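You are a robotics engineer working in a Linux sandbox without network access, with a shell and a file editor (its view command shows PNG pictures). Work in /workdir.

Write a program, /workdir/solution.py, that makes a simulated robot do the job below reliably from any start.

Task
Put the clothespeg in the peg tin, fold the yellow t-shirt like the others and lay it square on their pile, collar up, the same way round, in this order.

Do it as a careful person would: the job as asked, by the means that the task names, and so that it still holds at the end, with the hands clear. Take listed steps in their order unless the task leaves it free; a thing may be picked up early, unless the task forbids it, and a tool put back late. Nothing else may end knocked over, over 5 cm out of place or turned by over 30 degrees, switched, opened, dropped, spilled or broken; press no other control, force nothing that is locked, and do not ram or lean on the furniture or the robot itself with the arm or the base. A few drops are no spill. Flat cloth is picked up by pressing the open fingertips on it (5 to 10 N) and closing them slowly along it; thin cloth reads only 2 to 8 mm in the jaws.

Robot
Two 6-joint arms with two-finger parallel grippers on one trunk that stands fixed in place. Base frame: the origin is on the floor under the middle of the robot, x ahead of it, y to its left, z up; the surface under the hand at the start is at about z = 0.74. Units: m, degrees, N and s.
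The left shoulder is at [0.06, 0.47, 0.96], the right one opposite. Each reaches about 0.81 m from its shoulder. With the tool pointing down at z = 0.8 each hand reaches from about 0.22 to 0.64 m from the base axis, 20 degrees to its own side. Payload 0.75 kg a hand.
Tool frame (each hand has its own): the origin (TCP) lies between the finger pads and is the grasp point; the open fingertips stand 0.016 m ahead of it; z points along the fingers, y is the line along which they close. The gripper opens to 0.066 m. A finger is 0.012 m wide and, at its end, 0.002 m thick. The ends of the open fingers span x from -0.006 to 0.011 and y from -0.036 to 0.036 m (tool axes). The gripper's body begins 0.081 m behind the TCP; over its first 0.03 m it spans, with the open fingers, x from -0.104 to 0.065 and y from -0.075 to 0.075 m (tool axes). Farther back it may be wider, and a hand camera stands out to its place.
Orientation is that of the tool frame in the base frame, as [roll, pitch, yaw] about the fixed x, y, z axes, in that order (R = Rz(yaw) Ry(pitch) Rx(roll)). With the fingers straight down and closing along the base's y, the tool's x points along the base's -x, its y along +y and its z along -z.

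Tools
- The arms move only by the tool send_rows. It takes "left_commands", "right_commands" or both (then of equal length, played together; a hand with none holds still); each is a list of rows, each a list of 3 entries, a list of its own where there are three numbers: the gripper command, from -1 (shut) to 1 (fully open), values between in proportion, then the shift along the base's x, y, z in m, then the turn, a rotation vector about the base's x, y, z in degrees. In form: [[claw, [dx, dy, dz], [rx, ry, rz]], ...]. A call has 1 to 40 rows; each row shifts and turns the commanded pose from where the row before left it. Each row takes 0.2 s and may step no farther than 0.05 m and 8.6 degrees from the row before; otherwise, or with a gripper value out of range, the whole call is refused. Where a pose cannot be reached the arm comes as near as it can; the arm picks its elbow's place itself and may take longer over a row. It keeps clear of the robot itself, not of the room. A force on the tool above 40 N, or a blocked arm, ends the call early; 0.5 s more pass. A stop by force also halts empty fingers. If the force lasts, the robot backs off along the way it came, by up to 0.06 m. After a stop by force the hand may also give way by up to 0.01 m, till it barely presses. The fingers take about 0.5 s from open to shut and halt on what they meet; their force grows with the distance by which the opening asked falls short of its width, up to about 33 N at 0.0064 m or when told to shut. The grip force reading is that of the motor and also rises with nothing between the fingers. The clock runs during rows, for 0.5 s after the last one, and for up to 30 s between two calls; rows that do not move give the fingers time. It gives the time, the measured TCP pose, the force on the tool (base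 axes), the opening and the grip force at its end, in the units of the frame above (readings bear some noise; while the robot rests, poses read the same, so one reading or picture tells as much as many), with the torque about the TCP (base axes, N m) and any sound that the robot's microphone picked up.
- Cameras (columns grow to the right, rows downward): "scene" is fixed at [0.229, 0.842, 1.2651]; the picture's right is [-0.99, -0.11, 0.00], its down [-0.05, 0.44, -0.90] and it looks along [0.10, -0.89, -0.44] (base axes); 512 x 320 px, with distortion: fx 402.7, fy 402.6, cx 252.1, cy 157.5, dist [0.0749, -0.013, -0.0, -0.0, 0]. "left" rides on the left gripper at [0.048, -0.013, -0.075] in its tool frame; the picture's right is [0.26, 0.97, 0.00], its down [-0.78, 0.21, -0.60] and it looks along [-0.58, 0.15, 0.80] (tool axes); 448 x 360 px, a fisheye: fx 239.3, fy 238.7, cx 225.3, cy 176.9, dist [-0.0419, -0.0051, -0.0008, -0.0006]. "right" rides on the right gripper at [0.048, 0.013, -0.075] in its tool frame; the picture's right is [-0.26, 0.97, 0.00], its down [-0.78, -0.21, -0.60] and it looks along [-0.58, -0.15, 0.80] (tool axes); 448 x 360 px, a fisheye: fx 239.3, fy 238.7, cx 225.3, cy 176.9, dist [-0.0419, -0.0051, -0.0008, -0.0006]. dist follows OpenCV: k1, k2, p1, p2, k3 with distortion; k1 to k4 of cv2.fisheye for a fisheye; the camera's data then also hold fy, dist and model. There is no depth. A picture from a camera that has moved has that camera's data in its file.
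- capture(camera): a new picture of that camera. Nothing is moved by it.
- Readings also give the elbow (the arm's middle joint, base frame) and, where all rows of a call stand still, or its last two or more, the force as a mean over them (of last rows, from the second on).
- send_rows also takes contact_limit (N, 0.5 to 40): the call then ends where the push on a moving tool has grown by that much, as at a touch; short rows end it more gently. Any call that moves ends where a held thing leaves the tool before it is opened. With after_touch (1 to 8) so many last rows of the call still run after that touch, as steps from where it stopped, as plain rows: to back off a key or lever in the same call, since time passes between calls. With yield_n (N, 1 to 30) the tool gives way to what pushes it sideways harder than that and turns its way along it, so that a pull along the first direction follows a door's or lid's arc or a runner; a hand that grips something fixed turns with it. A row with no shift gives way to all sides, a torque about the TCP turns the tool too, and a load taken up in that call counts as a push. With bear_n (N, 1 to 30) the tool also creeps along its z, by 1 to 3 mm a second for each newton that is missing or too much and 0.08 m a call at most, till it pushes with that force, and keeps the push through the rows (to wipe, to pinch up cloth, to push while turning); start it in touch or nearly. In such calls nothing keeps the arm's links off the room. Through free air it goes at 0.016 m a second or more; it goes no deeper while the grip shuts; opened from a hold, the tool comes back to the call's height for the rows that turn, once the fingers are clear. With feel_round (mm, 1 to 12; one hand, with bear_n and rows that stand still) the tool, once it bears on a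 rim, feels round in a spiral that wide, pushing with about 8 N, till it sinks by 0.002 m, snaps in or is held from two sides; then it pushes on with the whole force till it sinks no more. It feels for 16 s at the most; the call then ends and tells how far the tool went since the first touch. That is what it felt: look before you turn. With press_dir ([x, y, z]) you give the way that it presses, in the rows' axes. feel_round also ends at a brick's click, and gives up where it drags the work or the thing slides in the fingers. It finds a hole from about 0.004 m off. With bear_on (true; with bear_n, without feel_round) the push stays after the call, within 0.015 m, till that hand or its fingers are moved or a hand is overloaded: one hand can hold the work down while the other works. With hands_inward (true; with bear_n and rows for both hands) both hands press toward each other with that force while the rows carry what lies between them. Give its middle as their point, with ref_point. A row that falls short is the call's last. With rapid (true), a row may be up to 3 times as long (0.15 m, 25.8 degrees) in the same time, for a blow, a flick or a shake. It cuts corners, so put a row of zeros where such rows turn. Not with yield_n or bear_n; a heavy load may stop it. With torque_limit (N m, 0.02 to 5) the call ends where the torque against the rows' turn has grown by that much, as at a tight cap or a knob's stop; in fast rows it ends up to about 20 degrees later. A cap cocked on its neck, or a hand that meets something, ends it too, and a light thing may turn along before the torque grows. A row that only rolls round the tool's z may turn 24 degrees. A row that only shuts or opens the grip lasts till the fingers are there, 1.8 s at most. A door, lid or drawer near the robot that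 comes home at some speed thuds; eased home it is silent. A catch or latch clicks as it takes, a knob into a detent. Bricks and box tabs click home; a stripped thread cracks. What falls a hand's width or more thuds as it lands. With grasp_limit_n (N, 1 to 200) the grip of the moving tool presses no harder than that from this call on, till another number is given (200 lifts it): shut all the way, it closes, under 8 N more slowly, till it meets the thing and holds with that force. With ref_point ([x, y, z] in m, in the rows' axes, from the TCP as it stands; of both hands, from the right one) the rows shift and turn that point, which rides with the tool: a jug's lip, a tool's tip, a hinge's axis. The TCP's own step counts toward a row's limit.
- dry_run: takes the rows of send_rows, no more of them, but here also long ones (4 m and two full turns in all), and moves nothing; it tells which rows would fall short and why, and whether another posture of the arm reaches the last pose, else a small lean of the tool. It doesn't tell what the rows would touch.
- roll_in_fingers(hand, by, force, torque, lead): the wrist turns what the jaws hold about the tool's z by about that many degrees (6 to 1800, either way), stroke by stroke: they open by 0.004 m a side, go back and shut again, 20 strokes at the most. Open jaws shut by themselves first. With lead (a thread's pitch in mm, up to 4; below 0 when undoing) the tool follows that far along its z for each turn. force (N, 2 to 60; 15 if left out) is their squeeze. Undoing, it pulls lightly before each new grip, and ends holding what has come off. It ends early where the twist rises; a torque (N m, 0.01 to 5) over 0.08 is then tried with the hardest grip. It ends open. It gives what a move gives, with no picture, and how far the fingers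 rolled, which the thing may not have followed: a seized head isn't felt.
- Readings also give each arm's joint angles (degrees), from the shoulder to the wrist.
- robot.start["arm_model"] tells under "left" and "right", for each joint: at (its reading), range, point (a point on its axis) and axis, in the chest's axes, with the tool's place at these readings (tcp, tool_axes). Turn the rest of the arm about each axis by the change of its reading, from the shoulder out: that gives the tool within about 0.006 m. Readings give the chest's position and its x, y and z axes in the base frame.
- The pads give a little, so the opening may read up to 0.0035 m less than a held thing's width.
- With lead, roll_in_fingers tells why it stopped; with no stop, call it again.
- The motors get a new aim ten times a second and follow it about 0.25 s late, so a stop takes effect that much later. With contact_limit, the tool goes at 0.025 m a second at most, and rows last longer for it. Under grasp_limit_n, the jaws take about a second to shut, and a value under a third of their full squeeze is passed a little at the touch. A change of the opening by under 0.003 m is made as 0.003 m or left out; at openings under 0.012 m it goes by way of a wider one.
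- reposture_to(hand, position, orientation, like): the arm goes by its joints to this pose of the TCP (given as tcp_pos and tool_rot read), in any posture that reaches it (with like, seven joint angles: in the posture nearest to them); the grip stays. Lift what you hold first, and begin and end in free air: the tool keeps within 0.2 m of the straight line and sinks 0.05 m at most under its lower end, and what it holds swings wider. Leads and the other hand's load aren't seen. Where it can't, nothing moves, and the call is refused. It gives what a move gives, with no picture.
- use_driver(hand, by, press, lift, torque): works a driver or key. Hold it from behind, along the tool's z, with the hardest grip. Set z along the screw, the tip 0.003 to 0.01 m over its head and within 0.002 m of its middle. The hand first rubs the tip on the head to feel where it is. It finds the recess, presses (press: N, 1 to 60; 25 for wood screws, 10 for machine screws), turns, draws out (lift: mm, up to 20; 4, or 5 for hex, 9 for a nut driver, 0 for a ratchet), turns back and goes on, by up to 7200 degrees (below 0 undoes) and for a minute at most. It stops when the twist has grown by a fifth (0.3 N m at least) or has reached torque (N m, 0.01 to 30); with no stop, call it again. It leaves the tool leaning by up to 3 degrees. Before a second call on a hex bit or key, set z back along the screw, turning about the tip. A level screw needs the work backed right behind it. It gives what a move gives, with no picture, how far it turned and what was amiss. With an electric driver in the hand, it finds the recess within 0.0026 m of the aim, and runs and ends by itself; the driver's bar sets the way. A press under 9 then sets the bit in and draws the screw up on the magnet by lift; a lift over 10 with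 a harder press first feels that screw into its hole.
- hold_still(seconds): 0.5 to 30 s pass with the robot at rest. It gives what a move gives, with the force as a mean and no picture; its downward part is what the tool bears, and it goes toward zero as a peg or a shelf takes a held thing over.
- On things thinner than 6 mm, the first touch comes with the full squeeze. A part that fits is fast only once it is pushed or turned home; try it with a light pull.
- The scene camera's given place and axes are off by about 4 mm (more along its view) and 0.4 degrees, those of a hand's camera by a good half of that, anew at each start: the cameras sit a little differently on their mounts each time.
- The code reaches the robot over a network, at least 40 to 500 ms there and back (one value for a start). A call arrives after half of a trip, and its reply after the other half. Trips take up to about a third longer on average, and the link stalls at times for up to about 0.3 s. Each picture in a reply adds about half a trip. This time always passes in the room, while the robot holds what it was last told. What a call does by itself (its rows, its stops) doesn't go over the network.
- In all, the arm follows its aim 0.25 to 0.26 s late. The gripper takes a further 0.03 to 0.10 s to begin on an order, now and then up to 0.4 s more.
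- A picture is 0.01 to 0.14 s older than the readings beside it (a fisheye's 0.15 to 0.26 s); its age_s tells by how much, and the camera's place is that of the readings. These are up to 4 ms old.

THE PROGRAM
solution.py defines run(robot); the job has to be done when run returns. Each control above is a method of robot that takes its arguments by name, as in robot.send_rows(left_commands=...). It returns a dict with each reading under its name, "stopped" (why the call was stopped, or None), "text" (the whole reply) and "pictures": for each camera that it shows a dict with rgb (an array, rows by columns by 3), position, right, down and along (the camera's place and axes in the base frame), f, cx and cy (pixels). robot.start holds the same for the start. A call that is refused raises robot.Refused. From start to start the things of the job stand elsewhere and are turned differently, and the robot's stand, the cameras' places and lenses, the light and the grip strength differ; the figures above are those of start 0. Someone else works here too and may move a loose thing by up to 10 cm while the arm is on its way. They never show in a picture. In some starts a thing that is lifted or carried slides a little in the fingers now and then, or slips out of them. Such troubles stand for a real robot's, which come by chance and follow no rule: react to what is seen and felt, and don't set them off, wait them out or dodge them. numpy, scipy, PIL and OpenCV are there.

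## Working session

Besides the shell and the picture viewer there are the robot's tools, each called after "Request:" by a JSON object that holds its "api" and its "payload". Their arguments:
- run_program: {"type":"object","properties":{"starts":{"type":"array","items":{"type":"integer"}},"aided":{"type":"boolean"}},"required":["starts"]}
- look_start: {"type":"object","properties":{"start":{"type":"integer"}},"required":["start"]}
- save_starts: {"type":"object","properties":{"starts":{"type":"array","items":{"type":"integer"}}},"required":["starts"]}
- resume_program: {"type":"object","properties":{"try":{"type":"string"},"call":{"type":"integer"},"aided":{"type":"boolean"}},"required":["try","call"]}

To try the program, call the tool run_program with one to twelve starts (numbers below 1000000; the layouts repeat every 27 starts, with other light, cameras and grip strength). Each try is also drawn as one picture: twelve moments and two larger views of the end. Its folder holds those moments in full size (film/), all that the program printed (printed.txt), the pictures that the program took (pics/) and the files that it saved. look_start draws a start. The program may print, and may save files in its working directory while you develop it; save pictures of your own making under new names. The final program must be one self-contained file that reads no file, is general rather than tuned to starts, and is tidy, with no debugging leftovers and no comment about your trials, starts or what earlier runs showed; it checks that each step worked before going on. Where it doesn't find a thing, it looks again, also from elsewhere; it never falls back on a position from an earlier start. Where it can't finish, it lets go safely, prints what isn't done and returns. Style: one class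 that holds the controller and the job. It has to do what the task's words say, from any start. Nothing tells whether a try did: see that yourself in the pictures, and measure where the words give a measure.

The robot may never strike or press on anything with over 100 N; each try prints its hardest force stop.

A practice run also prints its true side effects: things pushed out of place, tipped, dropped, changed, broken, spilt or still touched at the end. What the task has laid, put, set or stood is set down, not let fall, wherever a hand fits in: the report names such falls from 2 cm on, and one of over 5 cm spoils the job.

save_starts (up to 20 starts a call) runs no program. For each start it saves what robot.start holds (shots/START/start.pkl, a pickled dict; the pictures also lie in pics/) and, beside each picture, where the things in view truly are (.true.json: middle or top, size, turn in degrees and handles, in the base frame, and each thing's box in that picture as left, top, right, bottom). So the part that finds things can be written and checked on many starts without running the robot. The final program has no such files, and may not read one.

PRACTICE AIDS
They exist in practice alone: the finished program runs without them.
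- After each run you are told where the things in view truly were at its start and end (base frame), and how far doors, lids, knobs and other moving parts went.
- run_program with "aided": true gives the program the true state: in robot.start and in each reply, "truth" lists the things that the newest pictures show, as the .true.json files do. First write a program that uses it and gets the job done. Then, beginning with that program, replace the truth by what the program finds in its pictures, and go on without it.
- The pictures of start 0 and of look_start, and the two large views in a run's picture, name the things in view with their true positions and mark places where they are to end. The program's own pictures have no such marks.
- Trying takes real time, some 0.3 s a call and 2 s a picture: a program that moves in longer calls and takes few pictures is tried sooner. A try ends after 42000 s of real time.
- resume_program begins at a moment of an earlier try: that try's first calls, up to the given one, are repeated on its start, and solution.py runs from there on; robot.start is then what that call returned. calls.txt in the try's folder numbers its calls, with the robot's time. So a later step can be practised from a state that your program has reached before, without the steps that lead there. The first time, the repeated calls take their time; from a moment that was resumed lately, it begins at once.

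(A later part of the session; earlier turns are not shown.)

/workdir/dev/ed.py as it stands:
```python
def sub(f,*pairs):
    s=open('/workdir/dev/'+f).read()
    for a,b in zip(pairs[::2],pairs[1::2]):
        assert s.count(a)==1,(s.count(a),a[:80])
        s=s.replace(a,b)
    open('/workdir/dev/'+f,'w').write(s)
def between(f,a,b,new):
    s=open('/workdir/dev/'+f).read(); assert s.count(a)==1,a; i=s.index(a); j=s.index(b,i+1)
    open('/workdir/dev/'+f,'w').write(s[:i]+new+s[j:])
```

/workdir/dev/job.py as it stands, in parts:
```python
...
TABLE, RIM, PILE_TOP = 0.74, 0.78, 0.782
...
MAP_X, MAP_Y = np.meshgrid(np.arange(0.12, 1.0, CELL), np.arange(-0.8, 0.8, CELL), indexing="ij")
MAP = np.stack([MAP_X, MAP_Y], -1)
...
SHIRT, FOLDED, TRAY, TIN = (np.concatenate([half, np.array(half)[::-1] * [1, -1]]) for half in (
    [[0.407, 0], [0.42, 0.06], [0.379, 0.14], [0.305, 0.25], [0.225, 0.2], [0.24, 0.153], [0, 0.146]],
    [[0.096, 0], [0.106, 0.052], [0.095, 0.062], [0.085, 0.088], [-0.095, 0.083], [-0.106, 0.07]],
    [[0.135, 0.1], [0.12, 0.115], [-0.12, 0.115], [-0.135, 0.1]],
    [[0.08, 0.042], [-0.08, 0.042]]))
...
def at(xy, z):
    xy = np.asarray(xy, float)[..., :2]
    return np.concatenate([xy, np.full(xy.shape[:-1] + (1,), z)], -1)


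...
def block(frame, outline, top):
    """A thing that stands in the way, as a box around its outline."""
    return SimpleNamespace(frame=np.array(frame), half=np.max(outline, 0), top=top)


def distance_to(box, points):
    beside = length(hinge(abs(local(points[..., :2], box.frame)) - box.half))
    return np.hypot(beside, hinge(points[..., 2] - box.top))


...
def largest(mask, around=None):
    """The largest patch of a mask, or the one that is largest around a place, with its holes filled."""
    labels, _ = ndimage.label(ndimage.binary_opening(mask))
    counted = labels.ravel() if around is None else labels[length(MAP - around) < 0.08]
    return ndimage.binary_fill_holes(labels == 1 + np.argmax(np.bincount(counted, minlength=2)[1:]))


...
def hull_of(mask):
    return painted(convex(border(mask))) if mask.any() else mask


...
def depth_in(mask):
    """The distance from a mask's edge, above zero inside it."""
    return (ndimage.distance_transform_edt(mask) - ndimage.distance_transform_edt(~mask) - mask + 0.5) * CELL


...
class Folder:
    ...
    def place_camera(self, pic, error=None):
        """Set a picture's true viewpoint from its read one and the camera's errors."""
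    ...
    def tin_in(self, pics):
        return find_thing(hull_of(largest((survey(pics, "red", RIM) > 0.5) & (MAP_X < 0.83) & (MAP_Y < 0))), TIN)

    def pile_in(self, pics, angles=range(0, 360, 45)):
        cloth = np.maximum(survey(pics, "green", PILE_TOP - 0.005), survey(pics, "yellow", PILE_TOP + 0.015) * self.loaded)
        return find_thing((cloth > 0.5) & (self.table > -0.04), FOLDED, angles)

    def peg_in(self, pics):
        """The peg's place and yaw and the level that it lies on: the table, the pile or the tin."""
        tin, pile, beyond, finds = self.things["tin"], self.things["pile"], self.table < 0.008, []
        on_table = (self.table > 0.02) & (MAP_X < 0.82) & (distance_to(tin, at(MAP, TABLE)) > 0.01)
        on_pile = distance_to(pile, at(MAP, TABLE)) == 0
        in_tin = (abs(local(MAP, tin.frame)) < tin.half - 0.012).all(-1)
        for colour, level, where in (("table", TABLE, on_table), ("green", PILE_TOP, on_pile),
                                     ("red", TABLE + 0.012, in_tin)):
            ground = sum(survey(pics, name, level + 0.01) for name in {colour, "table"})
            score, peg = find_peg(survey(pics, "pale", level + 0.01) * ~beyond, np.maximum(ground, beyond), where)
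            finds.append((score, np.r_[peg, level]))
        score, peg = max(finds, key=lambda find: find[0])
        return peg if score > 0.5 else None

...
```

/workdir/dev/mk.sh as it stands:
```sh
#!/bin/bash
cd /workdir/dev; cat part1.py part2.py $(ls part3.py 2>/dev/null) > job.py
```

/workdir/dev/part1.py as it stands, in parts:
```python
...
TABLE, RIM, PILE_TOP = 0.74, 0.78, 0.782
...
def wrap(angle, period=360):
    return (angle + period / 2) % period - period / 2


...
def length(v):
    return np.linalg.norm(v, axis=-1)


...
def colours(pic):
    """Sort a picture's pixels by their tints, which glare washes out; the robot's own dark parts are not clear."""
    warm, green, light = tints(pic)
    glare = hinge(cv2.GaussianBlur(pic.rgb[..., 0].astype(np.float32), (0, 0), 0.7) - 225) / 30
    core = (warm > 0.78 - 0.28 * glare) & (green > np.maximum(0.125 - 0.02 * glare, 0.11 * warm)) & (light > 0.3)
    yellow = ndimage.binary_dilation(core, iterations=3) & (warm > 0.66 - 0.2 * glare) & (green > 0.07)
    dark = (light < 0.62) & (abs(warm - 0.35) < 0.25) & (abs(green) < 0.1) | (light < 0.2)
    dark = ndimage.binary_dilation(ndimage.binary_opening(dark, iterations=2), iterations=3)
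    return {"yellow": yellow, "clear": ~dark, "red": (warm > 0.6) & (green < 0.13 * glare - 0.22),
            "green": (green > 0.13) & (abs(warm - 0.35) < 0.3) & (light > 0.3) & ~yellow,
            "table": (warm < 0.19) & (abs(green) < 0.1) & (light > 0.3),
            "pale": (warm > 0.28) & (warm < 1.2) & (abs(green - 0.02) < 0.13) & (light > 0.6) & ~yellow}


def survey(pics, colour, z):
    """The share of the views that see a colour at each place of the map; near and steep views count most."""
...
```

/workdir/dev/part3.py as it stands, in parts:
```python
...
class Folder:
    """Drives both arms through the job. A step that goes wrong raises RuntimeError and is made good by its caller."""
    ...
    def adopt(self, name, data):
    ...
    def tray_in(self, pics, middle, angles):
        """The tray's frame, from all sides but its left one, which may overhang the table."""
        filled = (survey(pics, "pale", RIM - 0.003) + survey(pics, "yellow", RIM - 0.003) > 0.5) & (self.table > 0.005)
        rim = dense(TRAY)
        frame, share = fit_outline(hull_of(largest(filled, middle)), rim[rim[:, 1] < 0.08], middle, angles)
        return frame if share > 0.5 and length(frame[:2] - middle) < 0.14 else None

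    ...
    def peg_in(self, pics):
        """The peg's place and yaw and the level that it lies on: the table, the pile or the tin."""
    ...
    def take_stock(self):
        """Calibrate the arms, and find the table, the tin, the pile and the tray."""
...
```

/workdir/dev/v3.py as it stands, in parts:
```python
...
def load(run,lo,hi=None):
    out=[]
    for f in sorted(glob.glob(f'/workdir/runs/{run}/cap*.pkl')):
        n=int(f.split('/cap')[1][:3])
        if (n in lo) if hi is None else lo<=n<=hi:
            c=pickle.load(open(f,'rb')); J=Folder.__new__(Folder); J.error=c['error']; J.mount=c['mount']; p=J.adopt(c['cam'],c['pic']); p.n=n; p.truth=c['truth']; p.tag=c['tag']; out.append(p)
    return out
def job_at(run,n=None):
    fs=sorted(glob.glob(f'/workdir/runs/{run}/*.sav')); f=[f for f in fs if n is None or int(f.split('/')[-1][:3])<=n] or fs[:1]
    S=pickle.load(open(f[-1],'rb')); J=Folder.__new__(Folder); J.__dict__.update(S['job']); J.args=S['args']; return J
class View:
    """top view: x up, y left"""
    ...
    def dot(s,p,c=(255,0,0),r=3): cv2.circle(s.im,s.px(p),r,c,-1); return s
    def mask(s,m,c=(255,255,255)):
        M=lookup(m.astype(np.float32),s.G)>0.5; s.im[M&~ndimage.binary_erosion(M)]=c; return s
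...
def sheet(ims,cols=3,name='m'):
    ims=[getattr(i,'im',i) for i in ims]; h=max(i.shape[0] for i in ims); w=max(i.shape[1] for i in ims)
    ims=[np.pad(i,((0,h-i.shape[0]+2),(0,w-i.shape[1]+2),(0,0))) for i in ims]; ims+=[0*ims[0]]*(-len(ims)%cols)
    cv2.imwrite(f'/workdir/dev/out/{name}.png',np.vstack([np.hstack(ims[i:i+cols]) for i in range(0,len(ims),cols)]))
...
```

View /workdir/dev/out/m.png

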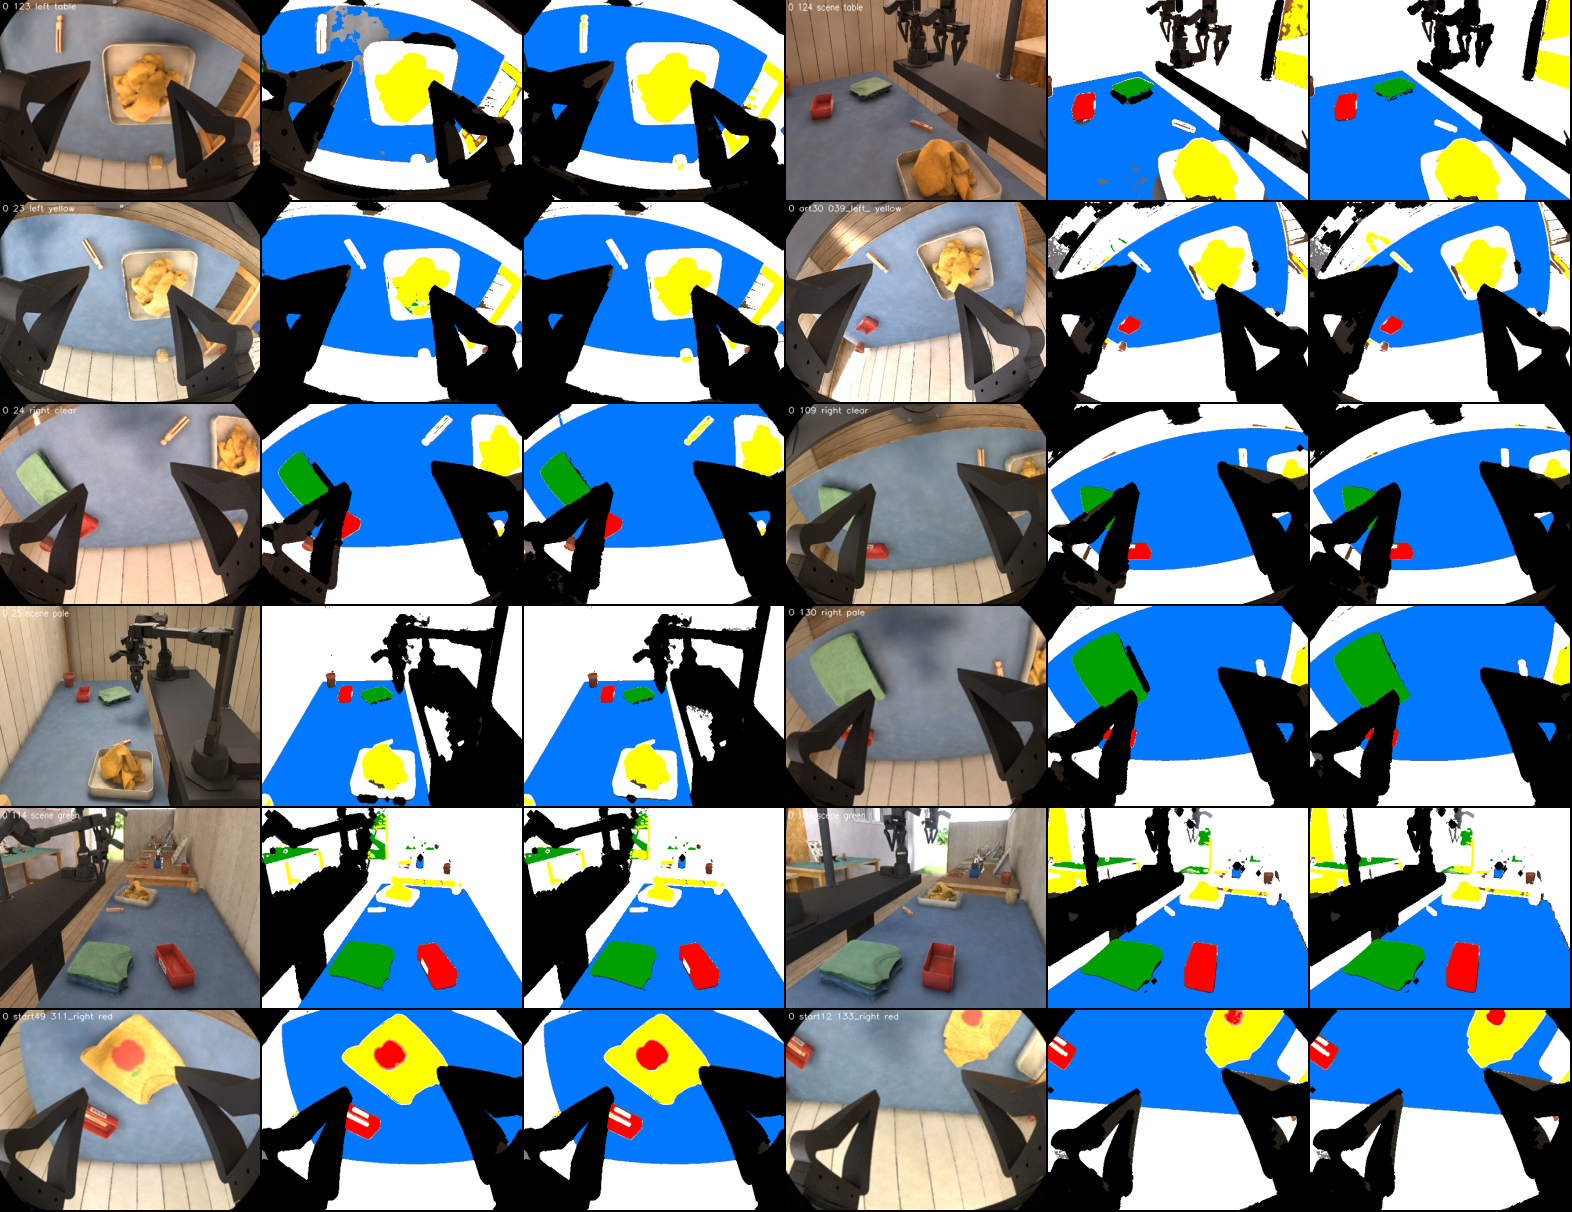

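```bash
cd /workdir/dev; python - <<'E'
from ed import *
sub('part1.py','(abs(green - 0.02) < 0.13) & (light > 0.6) & ~yellow}','(abs(green - 0.02) < 0.13) & (light > 0.6) | yellow}')
sub('part3.py','''filled = (survey(pics, "pale", RIM - 0.003) + survey(pics, "yellow", RIM - 0.003) > 0.5) & (self.table > 0.005)''','''filled = (survey(pics, "pale", RIM - 0.003) > 0.5) & (self.table > 0.005)''')
E
./mk.sh; cat > t_stock.py <<'E'
"""replay take_stock on saved pictures; optional gain/cast"""
from v3 import *
import re,job
def stock(run,gain=(1,1,1)):
    k=int(run.split('start')[1]); f=f'/workdir/shots/{k}/start.pkl'
    caps=[pickle.load(open(f,'rb')) for f in sorted(glob.glob(f'/workdir/runs/{run}/cap*_take_stock.pkl'))][:11]
    J=Folder.__new__(Folder); J.error={"left": np.zeros(12), "right": np.zeros(12), "scene": np.zeros(6)}; J.mount=caps[0]['mount']; J.aim={}; J.loaded=False; J.things={}
    J.robot=SimpleNamespace(start=dict(pictures={})); n=[0]
    def look(shift):
        n[0]+=1; assert n[0]==1,'second look'
        return [J.adopt(c['cam'],dict(c['pic'],rgb=np.clip(c['pic']['rgb']*np.array(gain),0,255).astype(np.uint8))) for c in caps]
    J.look_round=look; T=caps[-1]['truth']
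    try: pics=J.take_stock()
    except AssertionError as e: print(run,gain,e); return
    peg=J.peg_in(pics); out=[]
    for name,key in (('tin','tin'),('pile','green'),('tray','tray')):
        t=[v for n_,v in T.items() if key in n_]
        if t: t=t[0]; out.append('%s %.0f/%.0f'%(name,1000*length(J.things[name].frame[:2]-t.get('centre',t.get('top'))[:2]),wrap(J.things[name].frame[2]-t['yaw'],90)))
    t=T.get('clothespeg')
    print(run,gain,*out,'peg',None if peg is None else '%.0f/%.0f'%(1000*length(peg[:2]-t['centre'][:2]),wrap(peg[2]-t['yaw'],180)) if t else peg,'edge %.3f'%J.edge,np.degrees(J.error['right'][:6]).round(1),flush=True)
for run in sys.argv[1:]:
    for gain in ((1,1,1),(1.35,1.2,1.05)): stock(run,gain)
E
time python t_stock.py 023_start30 023_start35 023_start40 023_start41 023_start49 023_start53 019_start0 019_start12 019_start21 018_start20 018_start26 018_start7
```

```text
023_start30 (1, 1, 1) tin 10/-1 pile 2/1 tray 11/-1 peg 7/2 edge 0.328 [ 1.   0.3 -0.3 -4.3 -0.5  2.3]
023_start30 (1.35, 1.2, 1.05) tin 9/-1 pile 2/1 tray 10/-0 peg 6/2 edge 0.328 [ 1.   0.3 -0.3 -4.3 -0.5  2.3]
023_start35 (1, 1, 1) tin 13/-0 pile 7/1 tray 3/-0 peg 7/-1 edge 0.376 [ 0.4  0.4 -0.4 -0.4 -2.2 -2. ]
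023_start35 (1.35, 1.2, 1.05) tin 12/0 pile 8/0 tray 5/0 peg 7/-1 edge 0.376 [ 0.4  0.4 -0.4 -0.4 -2.2 -2. ]
023_start40 (1, 1, 1) tin 13/1 pile 9/1 tray 8/2 peg 9/3 edge 0.216 [-0.3  0.3 -0.4  2.7 -0.7 -2. ]
023_start40 (1.35, 1.2, 1.05) tin 13/1 pile 8/1 tray 7/2 peg 9/3 edge 0.216 [-0.3  0.3 -0.4  2.7 -0.7 -2. ]
023_start41 (1, 1, 1) tin 8/-0 pile 3/1 tray 2/-0 peg 7/-2 edge 0.220 [ 0.1 -0.  -0.4  0.7 -0.6  3.9]
023_start41 (1.35, 1.2, 1.05) tin 8/-0 pile 3/1 tray 3/-1 peg 7/-2 edge 0.220 [ 0.  -0.  -0.4  0.7 -0.6  3.9]
023_start49 (1, 1, 1) tin 4/1 pile 1/1 tray 1/1 peg 5/-3 edge 0.272 [ 2.3  0.5 -0.3 -6.2 -0.8 -1.7]
023_start49 (1.35, 1.2, 1.05) tin 5/1 pile 1/2 tray 1/1 peg 5/-3 edge 0.272 [ 2.3  0.5 -0.3 -6.2 -0.8 -1.7]
023_start53 (1, 1, 1) tin 9/0 pile 6/1 tray 6/-0 peg 8/-1 edge 0.228 [ 1.  -0.  -0.1 -2.7 -1.4 -2. ]
023_start53 (1.35, 1.2, 1.05) tin 9/0 pile 6/0 tray 6/-0 peg 8/-1 edge 0.228 [ 1.  -0.  -0.1 -2.7 -1.4 -2. ]
019_start0 (1, 1, 1) tin 7/1 pile 1/1 tray 4/-0 peg 3/0 edge 0.224 [ 0.7 -0.1  0.1 -2.8 -0.4  1.3]
019_start0 (1.35, 1.2, 1.05) tin 7/1 pile 1/1 tray 3/-0 peg 3/0 edge 0.224 [ 0.7 -0.1  0.1 -2.8 -0.4  1.3]
019_start12 (1, 1, 1) tin 4/0 pile 4/2 tray 1/0 peg 2/1 edge 0.224 [-0.3  0.1 -0.1  1.   0.4 -0.1]
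019_start12 (1.35, 1.2, 1.05) tin 4/0 pile 4/2 tray 1/-0 peg 2/1 edge 0.220 [-0.3  0.1 -0.1  1.   0.4 -0.2]
019_start21 (1, 1, 1) tin 2/1 pile 3/1 tray 3/1 peg 4/-2 edge 0.268 [ 0.5  0.  -0.  -1.1 -0.1  0.8]
019_start21 (1.35, 1.2, 1.05) tin 2/1 pile 3/1 tray 2/0 peg 4/-2 edge 0.268 [ 0.5  0.  -0.  -1.1 -0.1  0.8]
018_start20 (1, 1, 1) tin 4/1 pile 8/0 tray 10/1 peg 7/0 edge 0.264 [ 0.5  0.   0.2 -1.5  1.6 -2.4]
018_start20 (1.35, 1.2, 1.05) tin 3/0 pile 8/0 tray 9/-0 peg 11/0 edge 0.264 [ 0.5  0.   0.2 -1.5  1.6 -2.4]
018_start26 (1, 1, 1) tin 13/-1 pile 7/2 tray 5/-1 peg 1/-1 edge 0.208 [ 1.2 -0.5  0.3 -2.9 -1.7 -2.2]
018_start26 (1.35, 1.2, 1.05) tin 13/-0 pile 7/2 tray 5/-0 peg 603/41 edge 0.208 [ 1.1 -0.5  0.3 -2.9 -1.7 -2.2]
018_start7 (1, 1, 1) tin 2/-1 pile 4/0 tray 7/1 peg 7/3 edge 0.264 [-0.1 -0.1 -0.2  0.5  0.9  1.4]
018_start7 (1.35, 1.2, 1.05) tin 1/-1 pile 4/0 tray 6/1 peg 7/3 edge 0.264 [-0.1 -0.1 -0.2  0.5  0.9  1.4]
real	5m7.952s
user	5m36.986s
sys	0m8.580s
```

```bash
cd /workdir/dev; cat > t.py <<'E'
from v3 import *
import job
fp=job.find_peg
def spy(*a):
    r=fp(*a); print('   %.2f %s'%(r[0],r[1].round(2)),end=''); return r
job.find_peg=spy; ims=[]
for run in ['018_start26','018_start20']+['023_start%d'%k for k in (30,35,40,41,49,53)]:
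  for gain in ((1,1,1),(1.35,1.2,1.05)):
    fs=sorted(glob.glob(f'/workdir/runs/{run}/cap*.pkl')); ns=[int(f.split('/cap')[1][:3]) for f in fs[:13]]; P=load(run,ns); J=job_at(run,0)
    c=pickle.load(open(fs[12],'rb')); J.error=c['error']
    for p in P: J.place_camera(p); p.rgb=np.clip(p.rgb*np.array(gain),0,255).astype(np.uint8)
    print(run,gain[0],end=''); peg=J.peg_in(P); print('  true',c['truth'].get('clothespeg',{}).get('centre'))
    if run=='018_start26':
        ims+=[View(P,z=TABLE+0.01,xr=(0.2,0.85),yr=(-0.6,0.5),res=0.0016).mask(survey(P,'pale',TABLE+0.01)>0.5,(0,0,0)).dot(peg[:2])]
sheet(ims,2)
E
python t.py
```

```text
Traceback (most recent call last):
  File "/workdir/dev/t.py", line 9, in <module>
    fs=sorted(glob.glob(f'/workdir/runs/{run}/cap*.pkl')); ns=[int(f.split('/cap')[1][:3]) for f in fs[:13]]; P=load(run,ns); J=job_at(run,0)
                                                                                                                                ~~~~~~^^^^^^^
  File "/workdir/dev/v3.py", line 12, in job_at
    S=pickle.load(open(f[-1],'rb')); J=Folder.__new__(Folder); J.__dict__.update(S['job']); J.args=S['args']; return J
                       ~^^^^
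IndexError: list index out of range
```

View /workdir/dev/out/m.png

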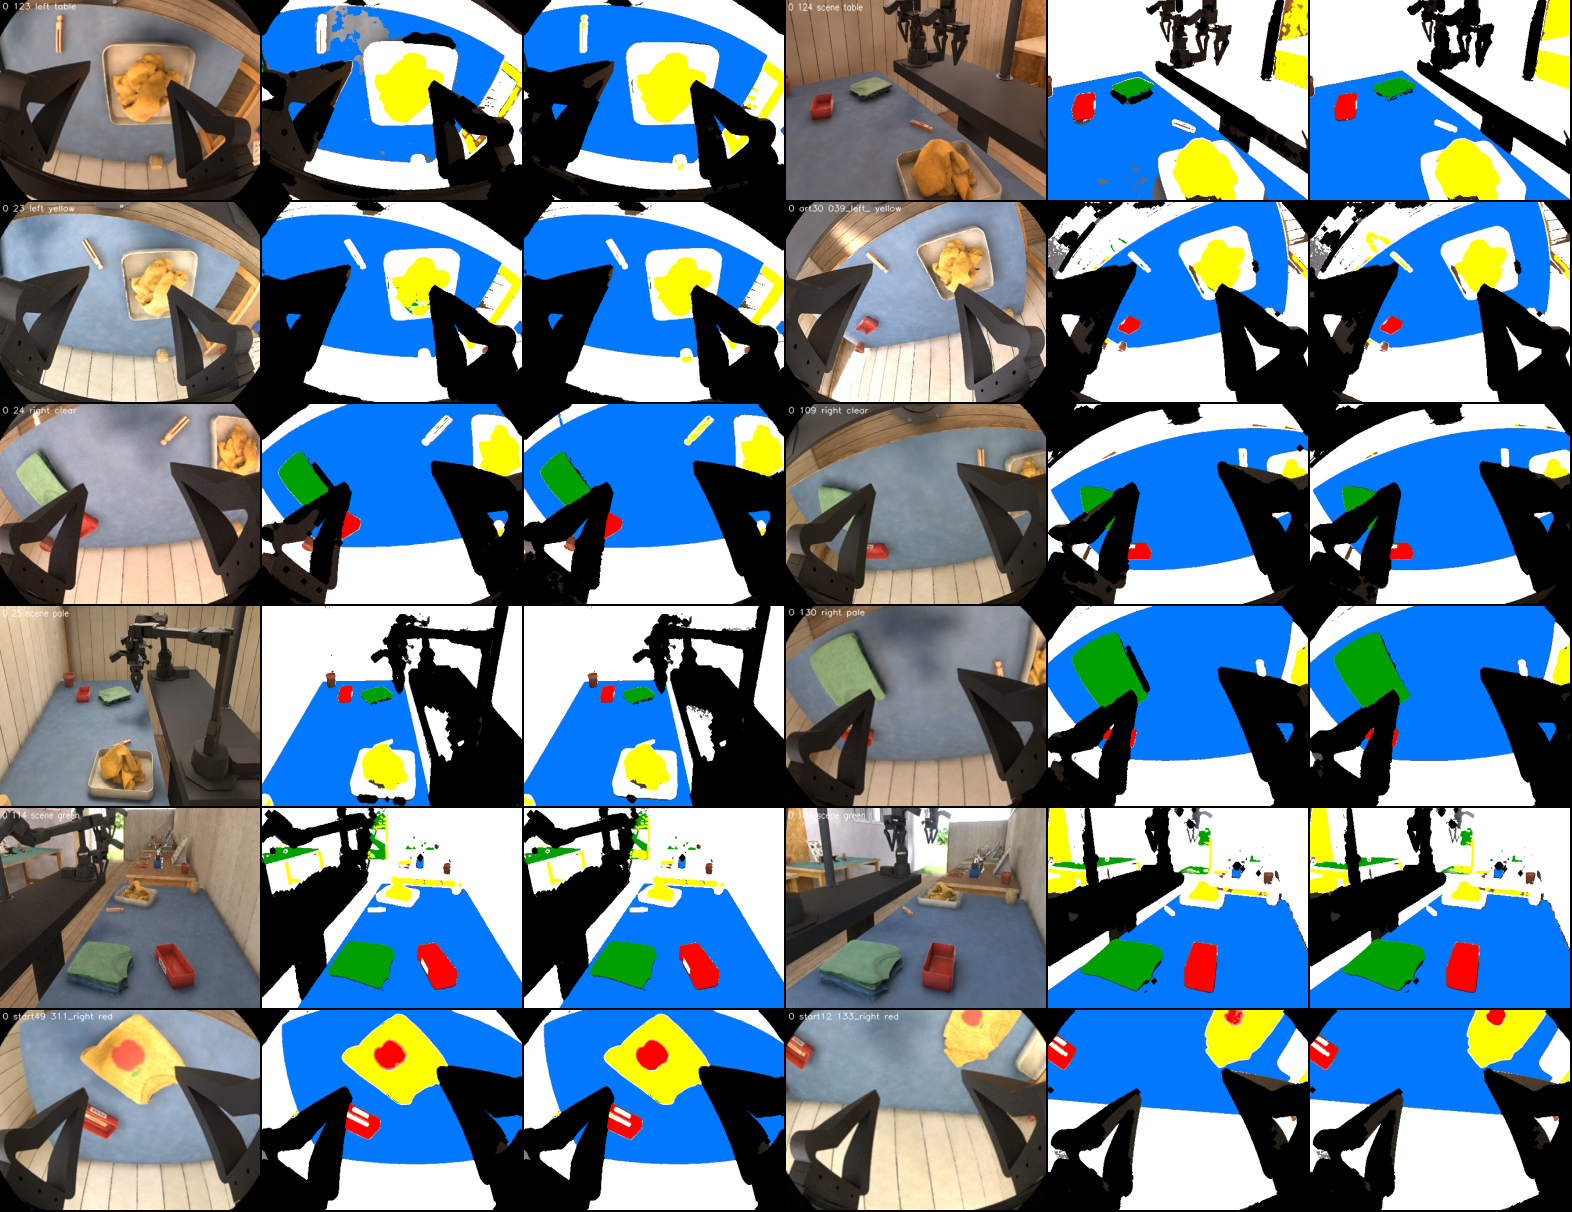

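```bash
cd /workdir/dev; cat > t.py <<'E'
from v3 import *
import job
fp=job.find_peg
def spy(*a):
    r=fp(*a); print('   %.2f %s'%(r[0],r[1].round(2)),end=''); return r
job.find_peg=spy; ims=[]
for run in ['018_start26','018_start20']+['023_start%d'%k for k in (30,35,40,41,49,53)]:
  for gain in ((1,1,1),(1.35,1.2,1.05)):
    fs=sorted(glob.glob(f'/workdir/runs/{run}/cap*.pkl')); ns=[int(f.split('/cap')[1][:3]) for f in fs[:13]]; P=load(run,ns)
    c=pickle.load(open(fs[12],'rb')); J=Folder.__new__(Folder); J.error=c['error']; J.mount=c['mount']; J.loaded=False
    for p in P: J.place_camera(p); p.rgb=np.clip(p.rgb*np.array(gain),0,255).astype(np.uint8)
    J.table=depth_in(hull_of(largest(survey(P, "table", TABLE) > 0.6))); J.things={'tin':block(J.tin_in(P),TIN,RIM),'pile':block(J.pile_in(P),FOLDED,PILE_TOP)}
    print(run,gain[0],end=''); peg=J.peg_in(P); print('  true',c['truth'].get('clothespeg',{}).get('centre'))
    if run=='018_start26':
        ims+=[View(P,z=TABLE+0.01,xr=(0.2,0.85),yr=(-0.6,0.5),res=0.0016).mask(survey(P,'pale',TABLE+0.01)>0.5,(0,0,0)).dot(peg[:2])]
sheet(ims,2)
E
python t.py
```

```text
018_start26 1   0.37 [3.00e-01 7.00e-02 1.38e+02]   0.07 [ 0.25 -0.39 12.  ]   0.09 [ 0.56 -0.34 54.  ]  true [0.301, 0.051, 0.748]Traceback (most recent call last):
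  File "/workdir/dev/t.py", line 15, in <module>
    ims+=[View(P,z=TABLE+0.01,xr=(0.2,0.85),yr=(-0.6,0.5),res=0.0016).mask(survey(P,'pale',TABLE+0.01)>0.5,(0,0,0)).dot(peg[:2])]
                                                                                                                        ~~~^^^^
TypeError: 'NoneType' object is not subscriptable
```

View /workdir/dev/out/m.png

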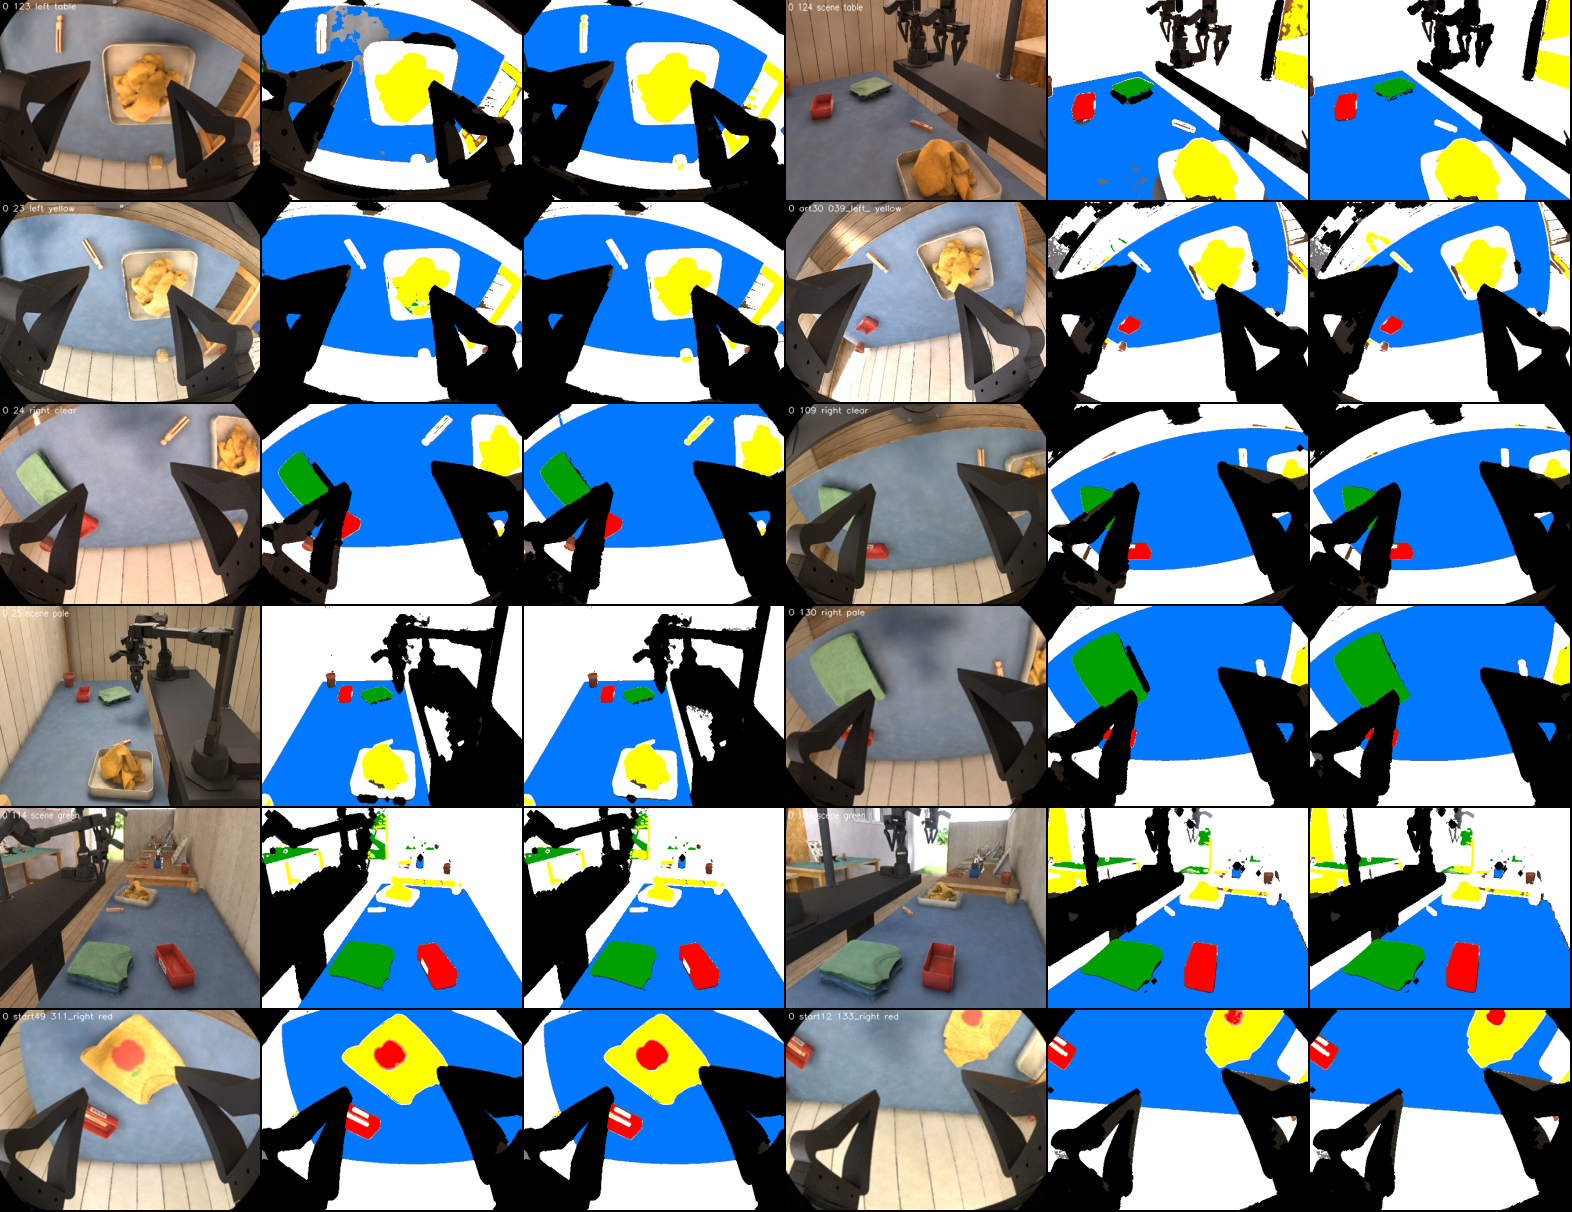

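```bash
cd /workdir/dev; sed -i 's/^for run in sys.argv\[1:\]:/for run in sys.argv[1:] if __name__=="__main__" else []:/' t_stock.py; sed -i 's/    peg=J.peg_in(pics); out=\[\]/    peg=J.peg_in(pics); out=[]; stock.last=(J,pics,peg)/' t_stock.py; cat > t.py <<'E'
from t_stock import *
np.set_printoptions(suppress=True)
fp=job.find_peg
def spy(*a):
    r=fp(*a); print('   %.2f %s'%(r[0],r[1].round(2)),end=''); return r
job.find_peg=spy; ims=[]
for gain in ((1,1,1),(1.35,1.2,1.05)):
    stock('018_start26',gain); J,P,peg=stock.last
    ims+=[View(P,z=TABLE+0.01,xr=(0.15,0.85),yr=(-0.65,0.5),res=0.0018).mask(survey(P,'pale',TABLE+0.01)>0.5,(0,0,0)).dot(peg[:2])]
sheet(ims,2)
E
python t.py
```

```text
   0.58 [  0.3    0.05 138.  ]   0.11 [ 0.27 -0.4  36.  ]   0.12 [  0.6   -0.39 126.  ]018_start26 (1, 1, 1) tin 13/-1 pile 7/2 tray 5/-1 peg 1/-1 edge 0.208 [ 1.2 -0.5  0.3 -2.9 -1.7 -2.2]
   0.56 [0.57 0.59 0.  ]   0.11 [ 0.27 -0.4  36.  ]   0.12 [  0.6   -0.39 126.  ]018_start26 (1.35, 1.2, 1.05) tin 13/-0 pile 7/2 tray 5/-0 peg 603/41 edge 0.208 [ 1.1 -0.5  0.3 -2.9 -1.7 -2.2]
```

View /workdir/dev/out/m.png

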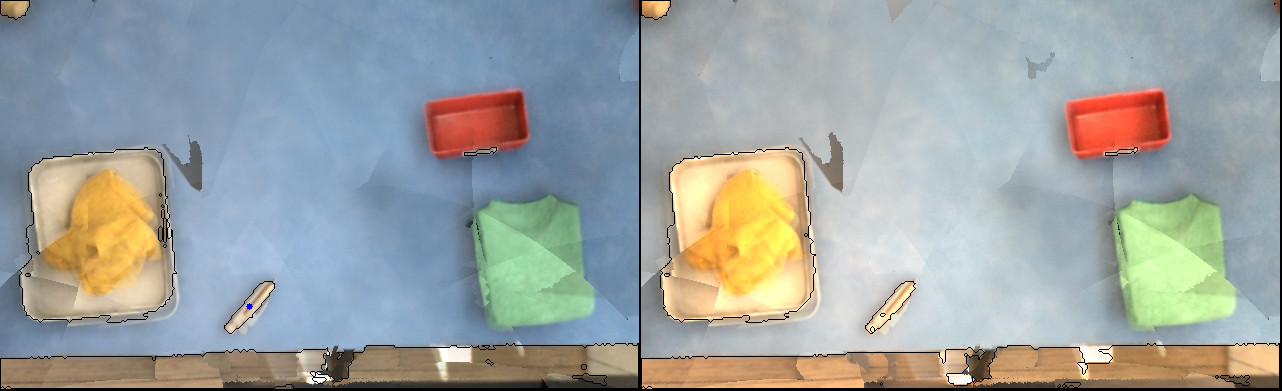

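```bash
cd /workdir/dev; python - <<'E'
import json,glob,os
import numpy as np
P={}
for k in sorted(map(int,os.listdir('/workdir/shots'))):
    for f in glob.glob(f'/workdir/shots/{k}/pics/*.true.json'):
        for t in json.load(open(f))['things']:
            if t['name']=='clothespeg': P[k%27]=t['centre'][:2]
P=np.array(list(P.values())); print(len(P),P.min(0),P.max(0))
E
grep -h "= peg_in" ../runs/023*/log.txt | cut -c1-80 | head -30
```

```text
27 [ 0.294 -0.035] [0.511 0.252]
  = peg_in [0.444, 0.056, 24.0, 0.74] (cpu 3.8)
   = peg_in [0.444, 0.056, 24.0, 0.74] (cpu 1.3)
  = peg_in [0.408, 0.012, 6.0, 0.74] (cpu 4.2)
   = peg_in [0.408, 0.012, 6.0, 0.74] (cpu 1.4)
  = peg_in [0.724, -0.34, 108.0, 0.752] (cpu 1.5)
  = peg_in [0.516, 0.196, 120.0, 0.74] (cpu 4.1)
   = peg_in [0.516, 0.2, 120.0, 0.74] (cpu 1.6)
  = peg_in [0.476, -0.036, 156.0, 0.74] (cpu 3.1)
   = peg_in [0.476, -0.036, 156.0, 0.74] (cpu 1.3)
  = peg_in [0.764, -0.292, 114.0, 0.752] (cpu 1.6)
  = peg_in [0.324, 0.172, 144.0, 0.74] (cpu 4.7)
   = peg_in [0.328, 0.172, 144.0, 0.74] (cpu 1.1)
  = peg_in [0.38, -0.028, 162.0, 0.74] (cpu 2.7)
   = peg_in [0.38, -0.028, 162.0, 0.74] (cpu 1.4)
  = peg_in [0.648, -0.256, 114.0, 0.752] (cpu 1.2)
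  = peg_in [0.448, 0.08, 18.0, 0.74] (cpu 4.6)
   = peg_in [0.448, 0.08, 18.0, 0.74] (cpu 1.1)
  = peg_in [0.384, -0.032, 162.0, 0.74] (cpu 2.9)
   = peg_in [0.388, -0.032, 162.0, 0.74] (cpu 1.3)
  = peg_in [0.66, -0.424, 66.0, 0.752] (cpu 1.3)
  = peg_in [0.488, 0.172, 18.0, 0.74] (cpu 4.1)
   = peg_in [0.492, 0.172, 18.0, 0.74] (cpu 1.1)
  = peg_in [0.384, -0.032, 156.0, 0.74] (cpu 2.7)
   = peg_in [0.384, -0.032, 162.0, 0.74] (cpu 1.6)
  = peg_in [0.66, -0.356, 60.0, 0.752] (cpu 1.5)
  = peg_in [0.308, 0.048, 138.0, 0.74] (cpu 3.9)
   = peg_in [0.304, 0.048, 138.0, 0.74] (cpu 1.4)
  = peg_in [0.612, -0.356, 96.0, 0.752] (cpu 1.2)
```

```bash
cd /workdir/dev; python - <<'E'
from ed import *
sub('part3.py','''        on_table = (self.table > 0.02) & (MAP_X < 0.82) & (distance_to(tin, at(MAP, TABLE)) > 0.01)
''','''        on_table = (self.table > 0.02) & (MAP_X < 0.82) & (MAP_Y < 0.5) & (distance_to(tin, at(MAP, TABLE)) > 0.01)
''')
E
./mk.sh; cat > t.py <<'E'
from v3 import *
import job,re
np.set_printoptions(suppress=True)
fp=job.find_peg; S=[]
def spy(*a):
    r=fp(*a); S.append(round(float(r[0]),2)); return r
job.find_peg=spy
for run in ['023_start%d'%k for k in (30,35,40,41,49,53)]:
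    J=job_at(run,0); G=[]
    for f in sorted(glob.glob(f'/workdir/runs/{run}/cap*.pkl')):
        m=re.match(r'cap(\d+)_([a-z]+)_(.*)\.pkl',f.split('/')[-1]); n,tag=int(m[1]),m[3]
        if 'make_room' in tag: break
        if G and G[-1][0]==tag and 'grasp' not in tag and n-G[-1][1][-1]<=2: G[-1][1].append(n)
        else: G.append((tag,[n]))
    print(run)
    for gain in ((1,1,1),(1.35,1.2,1.05)):
        for tag,ns in G:
            P=load(run,ns)
            for p in P: J.place_camera(p); p.rgb=np.clip(p.rgb*np.array(gain),0,255).astype(np.uint8)
            S.clear(); J.peg_in(P); print('  ',tag[-5:]+str(len(ns)),S,end='')
        print()
E
python t.py
```

```text
023_start30
   stock11 [0.84, 0.1, 0.27]   w_peg2 [0.22, 0.08, 0.24]   p_peg1 [0.78, 0.0, 0.0]   w_peg13 [0.83, 0.06, 0.26]   p_peg1 [0.59, 0.02, 0.43]   w_peg2 [0.1, 0.08, 0.9]
   stock11 [0.71, 0.1, 0.26]   w_peg2 [0.22, 0.12, 0.23]   p_peg1 [0.71, 0.0, 0.0]   w_peg13 [0.56, 0.08, 0.26]   p_peg1 [0.65, 0.01, 0.45]   w_peg2 [0.1, 0.08, 0.91]
023_start35
   stock11 [0.97, 0.05, 0.31]   w_peg2 [0.15, 0.07, 0.29]   p_peg1 [0.88, 0.32, 0.07]   w_peg7 [0.85, 0.06, 0.27]   p_peg1 [0.62, 0.12, 0.39]   w_peg2 [0.05, 0.09, 0.91]
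   stock11 [0.92, 0.11, 0.15]   w_peg2 [0.11, 0.13, 0.21]   p_peg1 [0.79, 0.31, 0.07]   w_peg7 [0.47, 0.11, 0.2]   p_peg1 [0.48, 0.09, 0.25]   w_peg2 [0.04, 0.09, 0.85]
023_start40
   stock11 [0.91, 0.07, 0.2]   w_peg2 [0.24, 0.0, 0.16]   p_peg1 [0.71, 0.0, 0.23]   w_peg7 [0.84, 0.06, 0.14]   p_peg1 [0.72, 0.03, 0.29]   w_peg2 [0.05, 0.0, 0.89]
   stock11 [0.83, 0.07, 0.21]   w_peg2 [0.24, 0.0, 0.16]   p_peg1 [0.77, 0.0, 0.23]   w_peg7 [0.74, 0.06, 0.14]   p_peg1 [0.82, 0.04, 0.3]   w_peg2 [0.19, 0.0, 0.88]
023_start41
   stock11 [0.94, 0.0, 0.26]   w_peg2 [0.22, 0.0, 0.13]   p_peg1 [0.94, 0.0, 0.0]   w_peg7 [0.87, 0.0, 0.14]   p_peg1 [0.75, 0.06, 0.19]   w_peg2 [0.06, 0.0, 0.81]
   stock11 [0.75, 0.0, 0.27]   w_peg2 [0.22, 0.0, 0.14]   p_peg1 [0.95, 0.0, 0.0]   w_peg7 [0.84, 0.0, 0.14]   p_peg1 [0.79, 0.06, 0.21]   w_peg2 [0.06, 0.0, 0.81]
023_start49
   stock11 [0.93, 0.07, 0.26]   w_peg2 [0.05, 0.01, 0.14]   p_peg1 [0.84, 0.0, 0.0]   w_peg7 [0.84, 0.03, 0.17]   p_peg1 [0.93, 0.03, 0.21]   w_peg2 [0.04, 0.01, 0.92]
   stock11 [0.8, 0.06, 0.26]   w_peg2 [0.05, 0.01, 0.14]   p_peg1 [0.88, 0.0, 0.0]   w_peg7 [0.63, 0.03, 0.18]   p_peg1 [0.97, 0.03, 0.25]   w_peg2 [0.04, 0.01, 0.92]
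023_start53
   stock11 [0.95, 0.1, 0.15]   w_peg2 [0.43, 0.0, 0.09]   p_peg1 [0.86, 0.0, 0.0]   w_peg2 [0.07, 0.0, 0.61]
   stock11 [0.88, 0.11, 0.16]   w_peg2 [0.44, 0.0, 0.25]   p_peg1 [0.9, 0.0, 0.0]   w_peg2 [0.07, 0.0, 0.63]
```

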